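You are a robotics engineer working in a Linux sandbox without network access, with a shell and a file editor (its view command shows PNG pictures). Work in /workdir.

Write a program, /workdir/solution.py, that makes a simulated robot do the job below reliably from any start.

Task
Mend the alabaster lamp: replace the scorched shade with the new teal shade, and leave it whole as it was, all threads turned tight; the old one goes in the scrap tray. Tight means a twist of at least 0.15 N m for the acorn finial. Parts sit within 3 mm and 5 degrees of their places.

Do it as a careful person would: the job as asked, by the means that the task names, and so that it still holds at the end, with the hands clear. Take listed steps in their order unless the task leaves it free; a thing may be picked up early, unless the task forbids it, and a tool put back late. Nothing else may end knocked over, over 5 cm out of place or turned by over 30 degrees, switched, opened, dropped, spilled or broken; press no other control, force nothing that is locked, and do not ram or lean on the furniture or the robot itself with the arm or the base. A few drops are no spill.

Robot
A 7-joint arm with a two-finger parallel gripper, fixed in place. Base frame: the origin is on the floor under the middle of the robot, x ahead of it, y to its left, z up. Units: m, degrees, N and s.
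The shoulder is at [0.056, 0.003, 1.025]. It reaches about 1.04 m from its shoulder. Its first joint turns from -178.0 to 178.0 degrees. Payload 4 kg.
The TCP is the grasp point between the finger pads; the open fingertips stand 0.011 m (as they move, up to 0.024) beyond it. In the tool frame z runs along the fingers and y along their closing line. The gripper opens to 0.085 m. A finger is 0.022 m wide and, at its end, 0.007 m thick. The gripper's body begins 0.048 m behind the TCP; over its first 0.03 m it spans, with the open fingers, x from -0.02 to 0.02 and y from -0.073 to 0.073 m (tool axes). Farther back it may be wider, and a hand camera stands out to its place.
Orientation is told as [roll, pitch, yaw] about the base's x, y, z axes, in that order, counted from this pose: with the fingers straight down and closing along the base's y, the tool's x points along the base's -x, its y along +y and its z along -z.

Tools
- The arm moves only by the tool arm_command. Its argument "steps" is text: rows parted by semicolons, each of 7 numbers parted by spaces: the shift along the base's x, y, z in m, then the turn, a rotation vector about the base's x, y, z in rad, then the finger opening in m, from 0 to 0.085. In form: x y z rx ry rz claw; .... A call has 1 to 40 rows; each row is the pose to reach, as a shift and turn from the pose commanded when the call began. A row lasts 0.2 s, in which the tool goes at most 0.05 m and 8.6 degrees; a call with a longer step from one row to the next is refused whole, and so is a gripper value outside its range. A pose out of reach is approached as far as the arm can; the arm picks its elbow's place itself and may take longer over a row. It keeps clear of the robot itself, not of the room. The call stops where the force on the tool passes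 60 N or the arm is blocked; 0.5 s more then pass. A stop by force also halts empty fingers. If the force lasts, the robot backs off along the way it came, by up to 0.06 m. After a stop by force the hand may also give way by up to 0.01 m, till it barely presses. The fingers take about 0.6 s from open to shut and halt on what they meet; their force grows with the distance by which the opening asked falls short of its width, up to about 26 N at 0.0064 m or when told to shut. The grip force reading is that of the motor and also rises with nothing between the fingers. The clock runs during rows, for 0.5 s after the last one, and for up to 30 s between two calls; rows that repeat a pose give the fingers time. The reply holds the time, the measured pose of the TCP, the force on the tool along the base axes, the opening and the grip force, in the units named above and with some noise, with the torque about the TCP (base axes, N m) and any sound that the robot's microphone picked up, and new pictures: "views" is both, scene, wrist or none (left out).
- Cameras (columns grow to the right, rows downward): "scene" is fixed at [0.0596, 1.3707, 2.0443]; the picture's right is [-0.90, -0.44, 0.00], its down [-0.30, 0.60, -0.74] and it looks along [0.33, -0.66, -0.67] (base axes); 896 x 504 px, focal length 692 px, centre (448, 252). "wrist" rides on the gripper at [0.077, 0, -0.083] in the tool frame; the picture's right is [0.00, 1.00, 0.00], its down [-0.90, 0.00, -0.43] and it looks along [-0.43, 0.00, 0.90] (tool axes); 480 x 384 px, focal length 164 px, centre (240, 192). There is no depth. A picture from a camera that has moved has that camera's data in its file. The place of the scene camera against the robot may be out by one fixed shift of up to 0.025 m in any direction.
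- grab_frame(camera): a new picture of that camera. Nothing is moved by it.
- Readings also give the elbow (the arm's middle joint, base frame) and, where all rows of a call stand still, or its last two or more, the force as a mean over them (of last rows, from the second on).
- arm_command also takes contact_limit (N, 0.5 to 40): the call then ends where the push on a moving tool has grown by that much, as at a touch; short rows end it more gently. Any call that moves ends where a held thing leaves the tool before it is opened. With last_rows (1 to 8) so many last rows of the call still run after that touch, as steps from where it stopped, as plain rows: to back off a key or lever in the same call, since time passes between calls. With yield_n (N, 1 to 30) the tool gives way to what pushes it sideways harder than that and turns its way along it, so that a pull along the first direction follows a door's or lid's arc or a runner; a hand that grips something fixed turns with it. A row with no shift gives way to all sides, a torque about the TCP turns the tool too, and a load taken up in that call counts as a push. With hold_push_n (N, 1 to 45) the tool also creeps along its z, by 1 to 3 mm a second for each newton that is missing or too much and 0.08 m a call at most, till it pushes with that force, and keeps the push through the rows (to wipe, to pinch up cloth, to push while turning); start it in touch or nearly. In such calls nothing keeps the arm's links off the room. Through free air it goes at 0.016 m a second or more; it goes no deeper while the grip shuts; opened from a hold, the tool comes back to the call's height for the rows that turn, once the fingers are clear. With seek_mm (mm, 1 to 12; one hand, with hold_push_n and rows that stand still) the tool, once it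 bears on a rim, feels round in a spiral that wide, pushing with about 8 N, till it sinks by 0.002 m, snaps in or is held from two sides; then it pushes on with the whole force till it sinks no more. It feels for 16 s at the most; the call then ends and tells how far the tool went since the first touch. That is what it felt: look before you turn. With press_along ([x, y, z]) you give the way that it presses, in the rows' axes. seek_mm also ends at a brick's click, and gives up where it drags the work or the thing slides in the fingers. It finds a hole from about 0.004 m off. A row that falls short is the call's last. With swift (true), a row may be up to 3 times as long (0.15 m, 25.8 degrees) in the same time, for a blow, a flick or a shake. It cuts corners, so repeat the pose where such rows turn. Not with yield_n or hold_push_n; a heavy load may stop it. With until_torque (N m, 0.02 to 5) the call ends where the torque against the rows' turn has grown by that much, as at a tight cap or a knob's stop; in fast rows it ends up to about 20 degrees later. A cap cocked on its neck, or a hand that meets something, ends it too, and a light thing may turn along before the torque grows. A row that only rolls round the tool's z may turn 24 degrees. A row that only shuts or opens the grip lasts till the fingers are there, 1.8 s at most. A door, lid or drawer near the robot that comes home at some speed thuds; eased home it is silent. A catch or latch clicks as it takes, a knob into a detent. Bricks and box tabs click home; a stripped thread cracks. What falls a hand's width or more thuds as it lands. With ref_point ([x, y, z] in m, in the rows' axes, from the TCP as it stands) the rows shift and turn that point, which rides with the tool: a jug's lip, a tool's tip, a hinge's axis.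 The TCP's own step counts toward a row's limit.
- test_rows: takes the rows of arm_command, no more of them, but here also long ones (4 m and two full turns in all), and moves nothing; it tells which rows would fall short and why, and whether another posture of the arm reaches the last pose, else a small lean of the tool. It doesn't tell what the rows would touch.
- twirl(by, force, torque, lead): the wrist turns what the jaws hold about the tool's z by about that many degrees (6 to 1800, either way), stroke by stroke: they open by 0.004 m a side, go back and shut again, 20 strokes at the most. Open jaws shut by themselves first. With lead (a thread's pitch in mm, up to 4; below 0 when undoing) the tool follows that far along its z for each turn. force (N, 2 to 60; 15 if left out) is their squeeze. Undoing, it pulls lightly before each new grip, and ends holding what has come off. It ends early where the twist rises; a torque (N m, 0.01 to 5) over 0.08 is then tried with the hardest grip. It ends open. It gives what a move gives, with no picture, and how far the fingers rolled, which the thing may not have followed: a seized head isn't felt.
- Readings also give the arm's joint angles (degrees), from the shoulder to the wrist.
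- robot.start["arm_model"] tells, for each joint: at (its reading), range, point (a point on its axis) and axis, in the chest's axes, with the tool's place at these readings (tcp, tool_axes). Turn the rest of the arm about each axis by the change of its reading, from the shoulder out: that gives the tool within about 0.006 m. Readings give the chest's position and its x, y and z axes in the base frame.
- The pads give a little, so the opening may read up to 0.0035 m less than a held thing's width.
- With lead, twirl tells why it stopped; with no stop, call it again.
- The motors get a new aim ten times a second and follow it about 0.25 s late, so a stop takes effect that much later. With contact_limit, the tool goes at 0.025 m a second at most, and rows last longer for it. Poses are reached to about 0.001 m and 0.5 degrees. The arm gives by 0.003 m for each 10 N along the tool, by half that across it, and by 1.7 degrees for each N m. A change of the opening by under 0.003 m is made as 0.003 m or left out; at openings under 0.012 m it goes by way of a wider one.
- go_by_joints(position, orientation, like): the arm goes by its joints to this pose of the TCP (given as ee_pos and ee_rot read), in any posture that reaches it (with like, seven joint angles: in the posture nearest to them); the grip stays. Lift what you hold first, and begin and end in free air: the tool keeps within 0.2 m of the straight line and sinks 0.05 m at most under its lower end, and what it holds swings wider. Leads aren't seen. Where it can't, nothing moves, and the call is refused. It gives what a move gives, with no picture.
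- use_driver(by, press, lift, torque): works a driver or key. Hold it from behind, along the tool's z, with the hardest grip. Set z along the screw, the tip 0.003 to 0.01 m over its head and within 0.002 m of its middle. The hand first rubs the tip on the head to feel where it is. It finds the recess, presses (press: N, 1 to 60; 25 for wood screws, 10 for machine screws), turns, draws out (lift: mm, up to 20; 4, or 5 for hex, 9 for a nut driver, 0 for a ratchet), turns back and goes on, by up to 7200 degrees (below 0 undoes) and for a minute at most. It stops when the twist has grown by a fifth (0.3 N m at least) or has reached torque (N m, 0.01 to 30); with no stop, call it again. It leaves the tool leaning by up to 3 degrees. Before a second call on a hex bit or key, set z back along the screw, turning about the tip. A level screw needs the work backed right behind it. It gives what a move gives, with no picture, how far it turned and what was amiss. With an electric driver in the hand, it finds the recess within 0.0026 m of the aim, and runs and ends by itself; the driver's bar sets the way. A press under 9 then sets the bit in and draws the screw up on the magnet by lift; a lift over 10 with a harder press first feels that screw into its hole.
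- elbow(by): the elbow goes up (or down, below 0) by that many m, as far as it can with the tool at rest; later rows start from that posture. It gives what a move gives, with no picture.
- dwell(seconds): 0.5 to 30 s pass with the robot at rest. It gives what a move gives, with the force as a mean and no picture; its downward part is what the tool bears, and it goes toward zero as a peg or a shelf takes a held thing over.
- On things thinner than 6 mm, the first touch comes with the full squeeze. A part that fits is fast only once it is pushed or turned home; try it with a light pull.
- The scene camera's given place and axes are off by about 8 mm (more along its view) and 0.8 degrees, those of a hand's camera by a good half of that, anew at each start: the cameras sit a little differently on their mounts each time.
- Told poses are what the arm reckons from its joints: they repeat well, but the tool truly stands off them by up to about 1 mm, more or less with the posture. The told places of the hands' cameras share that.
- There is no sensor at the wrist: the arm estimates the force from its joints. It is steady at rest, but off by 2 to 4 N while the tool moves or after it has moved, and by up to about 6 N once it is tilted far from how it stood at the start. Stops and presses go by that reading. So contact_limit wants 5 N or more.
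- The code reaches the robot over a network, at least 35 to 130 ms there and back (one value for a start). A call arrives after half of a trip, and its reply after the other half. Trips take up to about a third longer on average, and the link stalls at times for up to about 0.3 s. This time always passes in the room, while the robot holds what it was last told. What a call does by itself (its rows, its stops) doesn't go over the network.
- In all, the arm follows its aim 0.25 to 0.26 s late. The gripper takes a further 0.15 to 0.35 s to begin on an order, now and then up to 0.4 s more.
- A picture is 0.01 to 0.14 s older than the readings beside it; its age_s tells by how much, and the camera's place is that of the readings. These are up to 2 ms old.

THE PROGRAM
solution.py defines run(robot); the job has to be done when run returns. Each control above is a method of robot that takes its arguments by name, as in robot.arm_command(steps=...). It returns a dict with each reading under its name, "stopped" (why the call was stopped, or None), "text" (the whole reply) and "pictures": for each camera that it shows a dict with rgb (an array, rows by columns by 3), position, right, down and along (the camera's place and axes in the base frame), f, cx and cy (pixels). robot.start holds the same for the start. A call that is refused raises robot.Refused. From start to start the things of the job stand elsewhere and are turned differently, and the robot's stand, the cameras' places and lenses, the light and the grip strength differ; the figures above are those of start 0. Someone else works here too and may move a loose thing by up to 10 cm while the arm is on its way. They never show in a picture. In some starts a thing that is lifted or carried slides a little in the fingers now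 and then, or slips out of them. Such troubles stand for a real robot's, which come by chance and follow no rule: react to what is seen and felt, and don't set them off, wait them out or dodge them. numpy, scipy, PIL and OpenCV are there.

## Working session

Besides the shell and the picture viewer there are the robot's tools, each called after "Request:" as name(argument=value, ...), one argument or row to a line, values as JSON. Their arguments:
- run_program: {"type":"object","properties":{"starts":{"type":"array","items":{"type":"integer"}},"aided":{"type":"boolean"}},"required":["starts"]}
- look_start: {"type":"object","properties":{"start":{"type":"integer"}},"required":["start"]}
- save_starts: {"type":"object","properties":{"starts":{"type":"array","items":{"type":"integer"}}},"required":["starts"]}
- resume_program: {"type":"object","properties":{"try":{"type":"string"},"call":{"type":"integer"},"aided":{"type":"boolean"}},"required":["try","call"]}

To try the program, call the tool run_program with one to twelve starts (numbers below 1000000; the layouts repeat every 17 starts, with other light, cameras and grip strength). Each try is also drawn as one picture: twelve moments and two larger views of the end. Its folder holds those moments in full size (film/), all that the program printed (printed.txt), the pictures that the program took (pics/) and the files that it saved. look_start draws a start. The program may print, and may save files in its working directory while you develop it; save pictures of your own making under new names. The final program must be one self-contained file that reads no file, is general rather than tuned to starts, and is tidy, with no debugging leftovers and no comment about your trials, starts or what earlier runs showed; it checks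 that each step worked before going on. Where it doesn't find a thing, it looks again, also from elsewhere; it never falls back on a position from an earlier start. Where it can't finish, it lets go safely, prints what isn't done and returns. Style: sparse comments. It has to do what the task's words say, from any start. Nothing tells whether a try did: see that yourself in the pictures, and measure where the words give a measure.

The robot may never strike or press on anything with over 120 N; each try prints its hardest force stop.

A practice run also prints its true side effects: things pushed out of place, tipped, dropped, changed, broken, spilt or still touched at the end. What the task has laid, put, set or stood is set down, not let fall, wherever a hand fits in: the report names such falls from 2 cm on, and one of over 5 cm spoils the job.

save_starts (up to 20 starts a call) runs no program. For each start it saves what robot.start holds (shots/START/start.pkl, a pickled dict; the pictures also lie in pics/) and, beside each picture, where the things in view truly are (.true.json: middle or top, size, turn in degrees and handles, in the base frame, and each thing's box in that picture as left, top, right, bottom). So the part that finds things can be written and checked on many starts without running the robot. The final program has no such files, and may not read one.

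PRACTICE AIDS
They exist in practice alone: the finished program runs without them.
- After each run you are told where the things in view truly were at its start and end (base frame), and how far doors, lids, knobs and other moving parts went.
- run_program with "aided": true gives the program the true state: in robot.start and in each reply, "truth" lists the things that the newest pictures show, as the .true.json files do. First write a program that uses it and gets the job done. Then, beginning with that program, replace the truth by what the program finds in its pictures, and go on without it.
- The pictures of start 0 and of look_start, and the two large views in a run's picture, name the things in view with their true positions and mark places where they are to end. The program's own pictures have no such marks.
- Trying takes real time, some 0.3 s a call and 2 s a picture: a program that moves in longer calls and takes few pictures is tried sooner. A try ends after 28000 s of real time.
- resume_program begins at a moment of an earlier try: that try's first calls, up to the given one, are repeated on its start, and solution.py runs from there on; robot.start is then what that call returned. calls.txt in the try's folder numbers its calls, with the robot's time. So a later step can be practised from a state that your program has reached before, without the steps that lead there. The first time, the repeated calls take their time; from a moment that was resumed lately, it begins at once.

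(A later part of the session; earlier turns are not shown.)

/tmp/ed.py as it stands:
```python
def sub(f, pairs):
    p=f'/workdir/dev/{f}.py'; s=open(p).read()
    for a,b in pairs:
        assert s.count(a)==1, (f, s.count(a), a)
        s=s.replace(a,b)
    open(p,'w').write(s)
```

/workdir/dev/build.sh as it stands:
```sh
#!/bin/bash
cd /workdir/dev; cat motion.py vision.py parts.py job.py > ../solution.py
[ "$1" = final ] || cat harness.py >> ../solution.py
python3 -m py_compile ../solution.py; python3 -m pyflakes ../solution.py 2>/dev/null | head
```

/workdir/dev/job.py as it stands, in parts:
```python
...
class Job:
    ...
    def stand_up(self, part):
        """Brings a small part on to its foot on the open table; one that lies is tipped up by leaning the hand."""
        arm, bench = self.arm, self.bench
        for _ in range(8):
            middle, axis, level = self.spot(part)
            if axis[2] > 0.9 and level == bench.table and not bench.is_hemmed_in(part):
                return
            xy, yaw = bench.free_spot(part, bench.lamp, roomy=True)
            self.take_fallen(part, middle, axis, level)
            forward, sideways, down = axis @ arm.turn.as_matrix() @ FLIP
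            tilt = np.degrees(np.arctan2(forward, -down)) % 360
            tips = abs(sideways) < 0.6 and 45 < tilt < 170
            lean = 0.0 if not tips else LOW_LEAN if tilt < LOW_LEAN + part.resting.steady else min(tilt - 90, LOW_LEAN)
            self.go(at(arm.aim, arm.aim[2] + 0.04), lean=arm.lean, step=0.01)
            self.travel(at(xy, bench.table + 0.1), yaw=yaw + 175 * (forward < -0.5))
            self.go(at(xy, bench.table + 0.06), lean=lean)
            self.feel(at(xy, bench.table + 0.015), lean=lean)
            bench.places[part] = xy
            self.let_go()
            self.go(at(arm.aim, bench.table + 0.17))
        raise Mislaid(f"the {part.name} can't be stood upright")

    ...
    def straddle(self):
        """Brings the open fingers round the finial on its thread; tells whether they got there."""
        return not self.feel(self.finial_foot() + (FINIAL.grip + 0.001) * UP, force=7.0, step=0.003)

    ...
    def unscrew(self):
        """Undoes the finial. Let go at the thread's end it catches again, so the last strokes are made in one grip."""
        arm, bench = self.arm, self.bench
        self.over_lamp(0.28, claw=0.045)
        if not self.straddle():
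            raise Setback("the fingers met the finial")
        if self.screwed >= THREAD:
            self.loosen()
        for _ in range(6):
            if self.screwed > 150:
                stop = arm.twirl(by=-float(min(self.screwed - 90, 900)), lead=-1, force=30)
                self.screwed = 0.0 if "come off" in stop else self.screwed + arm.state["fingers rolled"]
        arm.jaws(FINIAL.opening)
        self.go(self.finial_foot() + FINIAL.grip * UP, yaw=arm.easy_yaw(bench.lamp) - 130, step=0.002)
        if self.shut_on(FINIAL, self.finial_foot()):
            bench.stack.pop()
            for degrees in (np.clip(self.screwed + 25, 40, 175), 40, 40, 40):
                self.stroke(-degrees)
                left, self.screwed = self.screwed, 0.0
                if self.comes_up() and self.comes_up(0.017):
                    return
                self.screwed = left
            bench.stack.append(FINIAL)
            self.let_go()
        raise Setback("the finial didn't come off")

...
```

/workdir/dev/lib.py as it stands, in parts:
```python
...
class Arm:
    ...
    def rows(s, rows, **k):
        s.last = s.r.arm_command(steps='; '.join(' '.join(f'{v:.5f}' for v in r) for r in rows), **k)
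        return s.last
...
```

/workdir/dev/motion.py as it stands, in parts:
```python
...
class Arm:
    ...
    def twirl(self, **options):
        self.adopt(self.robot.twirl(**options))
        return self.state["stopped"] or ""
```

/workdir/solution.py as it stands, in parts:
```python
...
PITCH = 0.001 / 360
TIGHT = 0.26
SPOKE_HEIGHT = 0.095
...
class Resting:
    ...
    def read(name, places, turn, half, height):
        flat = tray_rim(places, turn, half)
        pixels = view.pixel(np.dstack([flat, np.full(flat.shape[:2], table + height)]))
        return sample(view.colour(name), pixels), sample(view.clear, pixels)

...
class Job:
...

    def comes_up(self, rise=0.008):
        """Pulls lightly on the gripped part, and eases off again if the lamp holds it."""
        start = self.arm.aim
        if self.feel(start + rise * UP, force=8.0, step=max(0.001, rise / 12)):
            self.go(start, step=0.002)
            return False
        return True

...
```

Request:
run_program(
  starts=[3013,3014,3015,3016,2004,2006],
  aided=true,
)

```text
start 3013: the program ran to its end; ended at 717 s after 144 calls; force stops 0; side effects: none; picture: runs/048_start3013/film.png
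truly, at the start (base frame, m): new teal shade middle [0.637, 0.495, 0.792], turned -27.0 degrees; diffuser disc middle [0.67, 0.2, 0.936], turned -90.0 degrees; copper rosette middle [0.67, 0.2, 0.947], turned -90.0 degrees; acorn finial middle [0.67, 0.2, 0.967], turned -90.0 degrees; scorched shade middle [0.67, 0.201, 0.878], turned -90.0 degrees; scrap tray top [0.65, -0.12, 0.743], turned -90.0 degrees; pygmy bulb middle [0.67, 0.2, 0.859], turned -90.0 degrees
truly, at the end (base frame, m): new teal shade middle [0.637, 0.495, 0.792], turned -27.0 degrees; diffuser disc middle [0.672, 0.198, 0.936], turned -90.0 degrees; copper rosette middle [0.672, 0.199, 0.947], turned -85.0 degrees; acorn finial middle [0.672, 0.199, 0.967], turned 0.0 degrees; scorched shade middle [0.673, 0.199, 0.878], turned -90.0 degrees; scrap tray top [0.65, -0.12, 0.743], turned -90.0 degrees; pygmy bulb middle [0.672, 0.199, 0.859], turned -90.0 degrees
slide 0.008 weight [1.6, -2.1, -11.6, -14.0, -14.0] rose 0.0044
Trying again: the acorn finial left the fingers.
done set()

start 3014: the program ran to its end; ended at 624 s after 127 calls; force stops 0; side effects: none; picture: runs/048_start3014/film.png
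truly, at the start (base frame, m): new teal shade middle [0.627, 0.257, 0.792], turned -14.0 degrees; diffuser disc middle [0.57, 0.05, 0.936], turned -90.0 degrees; copper rosette middle [0.57, 0.05, 0.947], turned -90.0 degrees; acorn finial middle [0.57, 0.05, 0.967], turned -90.0 degrees; scorched shade middle [0.57, 0.051, 0.878], turned -90.0 degrees; scrap tray top [0.55, -0.27, 0.743], turned -90.0 degrees
truly, at the end (base frame, m): new teal shade middle [0.627, 0.257, 0.792], turned -14.0 degrees; diffuser disc middle [0.571, 0.049, 0.936], turned -87.0 degrees; copper rosette middle [0.571, 0.048, 0.947], turned -87.0 degrees; acorn finial middle [0.571, 0.048, 0.967], turned 65.0 degrees; scorched shade middle [0.57, 0.049, 0.878], turned -87.0 degrees; scrap tray top [0.55, -0.27, 0.743], turned -90.0 degrees; pygmy bulb middle [0.571, 0.048, 0.859], turned -87.0 degrees; alabaster lamp base middle [0.571, 0.048, 0.85], turned -87.0 degrees
slide 0.015 weight [2.6, -6.5, -11.8, -13.1, -14.1] rose 0.0066
Trying again: the acorn finial left the fingers.
Trying again: the acorn finial isn't where it was.
done set()

start 3015: the program ran to its end; ended at 577 s after 113 calls; force stops 0; side effects: none; picture: runs/048_start3015/film.png
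truly, at the start (base frame, m): new teal shade middle [0.476, 0.346, 0.792], turned -162.0 degrees; diffuser disc middle [0.57, 0.05, 0.936], turned -90.0 degrees; copper rosette middle [0.57, 0.05, 0.947], turned -90.0 degrees; acorn finial middle [0.57, 0.05, 0.967], turned -90.0 degrees; scorched shade middle [0.57, 0.051, 0.878], turned -90.0 degrees; scrap tray top [0.55, -0.27, 0.743], turned -90.0 degrees; pygmy bulb middle [0.57, 0.05, 0.859], turned -90.0 degrees; alabaster lamp base middle [0.57, 0.05, 0.85], turned -90.0 degrees
truly, at the end (base frame, m): new teal shade middle [0.476, 0.346, 0.792], turned -162.0 degrees; diffuser disc middle [0.571, 0.049, 0.936], turned -86.0 degrees; copper rosette middle [0.571, 0.048, 0.947], turned -88.0 degrees; acorn finial middle [0.57, 0.049, 0.967], turned -58.0 degrees; scorched shade middle [0.57, 0.05, 0.878], turned -86.0 degrees; scrap tray top [0.55, -0.27, 0.743], turned -90.0 degrees; pygmy bulb middle [0.57, 0.049, 0.859], turned -87.0 degrees; alabaster lamp base middle [0.57, 0.049, 0.85], turned -87.0 degrees
slide 0.008 weight [0.1, -8.1, -14.6, -14.3, -15.0] rose 0.0065
done set()

start 3016: the program ran to its end; ended at 696 s after 192 calls; force stops 0; side effects: mend finial on the floor; picture: runs/048_start3016/film.png
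truly, at the start (base frame, m): new teal shade middle [0.629, 0.245, 0.792], turned 80.0 degrees; diffuser disc middle [0.67, 0.0, 0.936], turned -90.0 degrees; copper rosette middle [0.67, 0.0, 0.947], turned -90.0 degrees; acorn finial middle [0.67, 0.0, 0.967], turned -90.0 degrees; scorched shade middle [0.67, 0.001, 0.878], turned -90.0 degrees; scrap tray top [0.65, -0.32, 0.743], turned -90.0 degrees
truly, at the end (base frame, m): new teal shade middle [0.629, 0.245, 0.792], turned 80.0 degrees; diffuser disc middle [0.672, 0.0, 0.936], turned -89.0 degrees; copper rosette middle [0.672, 0.001, 0.947], turned -89.0 degrees; scorched shade middle [0.672, 0.001, 0.878], turned -89.0 degrees; scrap tray top [0.65, -0.32, 0.743], turned -90.0 degrees; pygmy bulb middle [0.672, 0.001, 0.859], turned -89.0 degrees
slide 0.008 weight [1.6, -5.1, -10.2, -14.7, -14.6] rose 0.0057
Trying again: the acorn finial left the fingers.
trouble the acorn finial is not to be seen

start 2004: the program ran to its end; ended at 627 s after 126 calls; force stops 0; side effects: none; picture: runs/048_start2004/film.png
truly, at the start (base frame, m): new teal shade middle [0.634, 0.387, 0.792], turned -87.0 degrees; diffuser disc middle [0.72, 0.05, 0.936], turned -90.0 degrees; copper rosette middle [0.72, 0.05, 0.947], turned -90.0 degrees; acorn finial middle [0.72, 0.05, 0.967], turned -90.0 degrees; scorched shade middle [0.72, 0.051, 0.878], turned -90.0 degrees; scrap tray top [0.7, -0.27, 0.743], turned -90.0 degrees; pygmy bulb middle [0.72, 0.05, 0.859], turned -90.0 degrees
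truly, at the end (base frame, m): new teal shade middle [0.634, 0.387, 0.792], turned -87.0 degrees; diffuser disc middle [0.719, 0.047, 0.936], turned -85.0 degrees; copper rosette middle [0.719, 0.048, 0.947], turned -85.0 degrees; acorn finial middle [0.719, 0.048, 0.967], turned 65.0 degrees; scorched shade middle [0.719, 0.049, 0.878], turned -85.0 degrees; scrap tray top [0.7, -0.27, 0.743], turned -90.0 degrees
slide 0.015 weight [0.7, -7.3, -10.6, -12.8, -12.6] rose 0.0006
Trying again: the acorn finial left the fingers.
Trying again: the acorn finial isn't where it was.
done set()

start 2006: the program ran to its end; ended at 619 s after 123 calls; force stops 0; side effects: none; picture: runs/048_start2006/film.png
truly, at the start (base frame, m): new teal shade middle [0.655, 0.508, 0.792], turned 167.0 degrees; diffuser disc middle [0.62, 0.2, 0.936], turned -90.0 degrees; copper rosette middle [0.62, 0.2, 0.947], turned -90.0 degrees; acorn finial middle [0.62, 0.2, 0.967], turned -90.0 degrees; scorched shade middle [0.62, 0.201, 0.878], turned -90.0 degrees; scrap tray top [0.6, -0.12, 0.743], turned -90.0 degrees; pygmy bulb middle [0.62, 0.2, 0.859], turned -90.0 degrees
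truly, at the end (base frame, m): new teal shade middle [0.655, 0.508, 0.792], turned 167.0 degrees; diffuser disc middle [0.623, 0.197, 0.936], turned -89.0 degrees; copper rosette middle [0.622, 0.197, 0.947], turned -91.0 degrees; acorn finial middle [0.623, 0.197, 0.967], turned 46.0 degrees; scorched shade middle [0.623, 0.197, 0.878], turned -90.0 degrees; scrap tray top [0.6, -0.12, 0.743], turned -90.0 degrees; pygmy bulb middle [0.623, 0.197, 0.859], turned -90.0 degrees; alabaster lamp base middle [0.623, 0.197, 0.85], turned -90.0 degrees
slide 0.015 weight [1.5, -2.5, -11.2, -13.9, -15.4] rose 0.0061
Trying again: the acorn finial left the fingers.
Trying again: the acorn finial isn't where it was.
done set()
```

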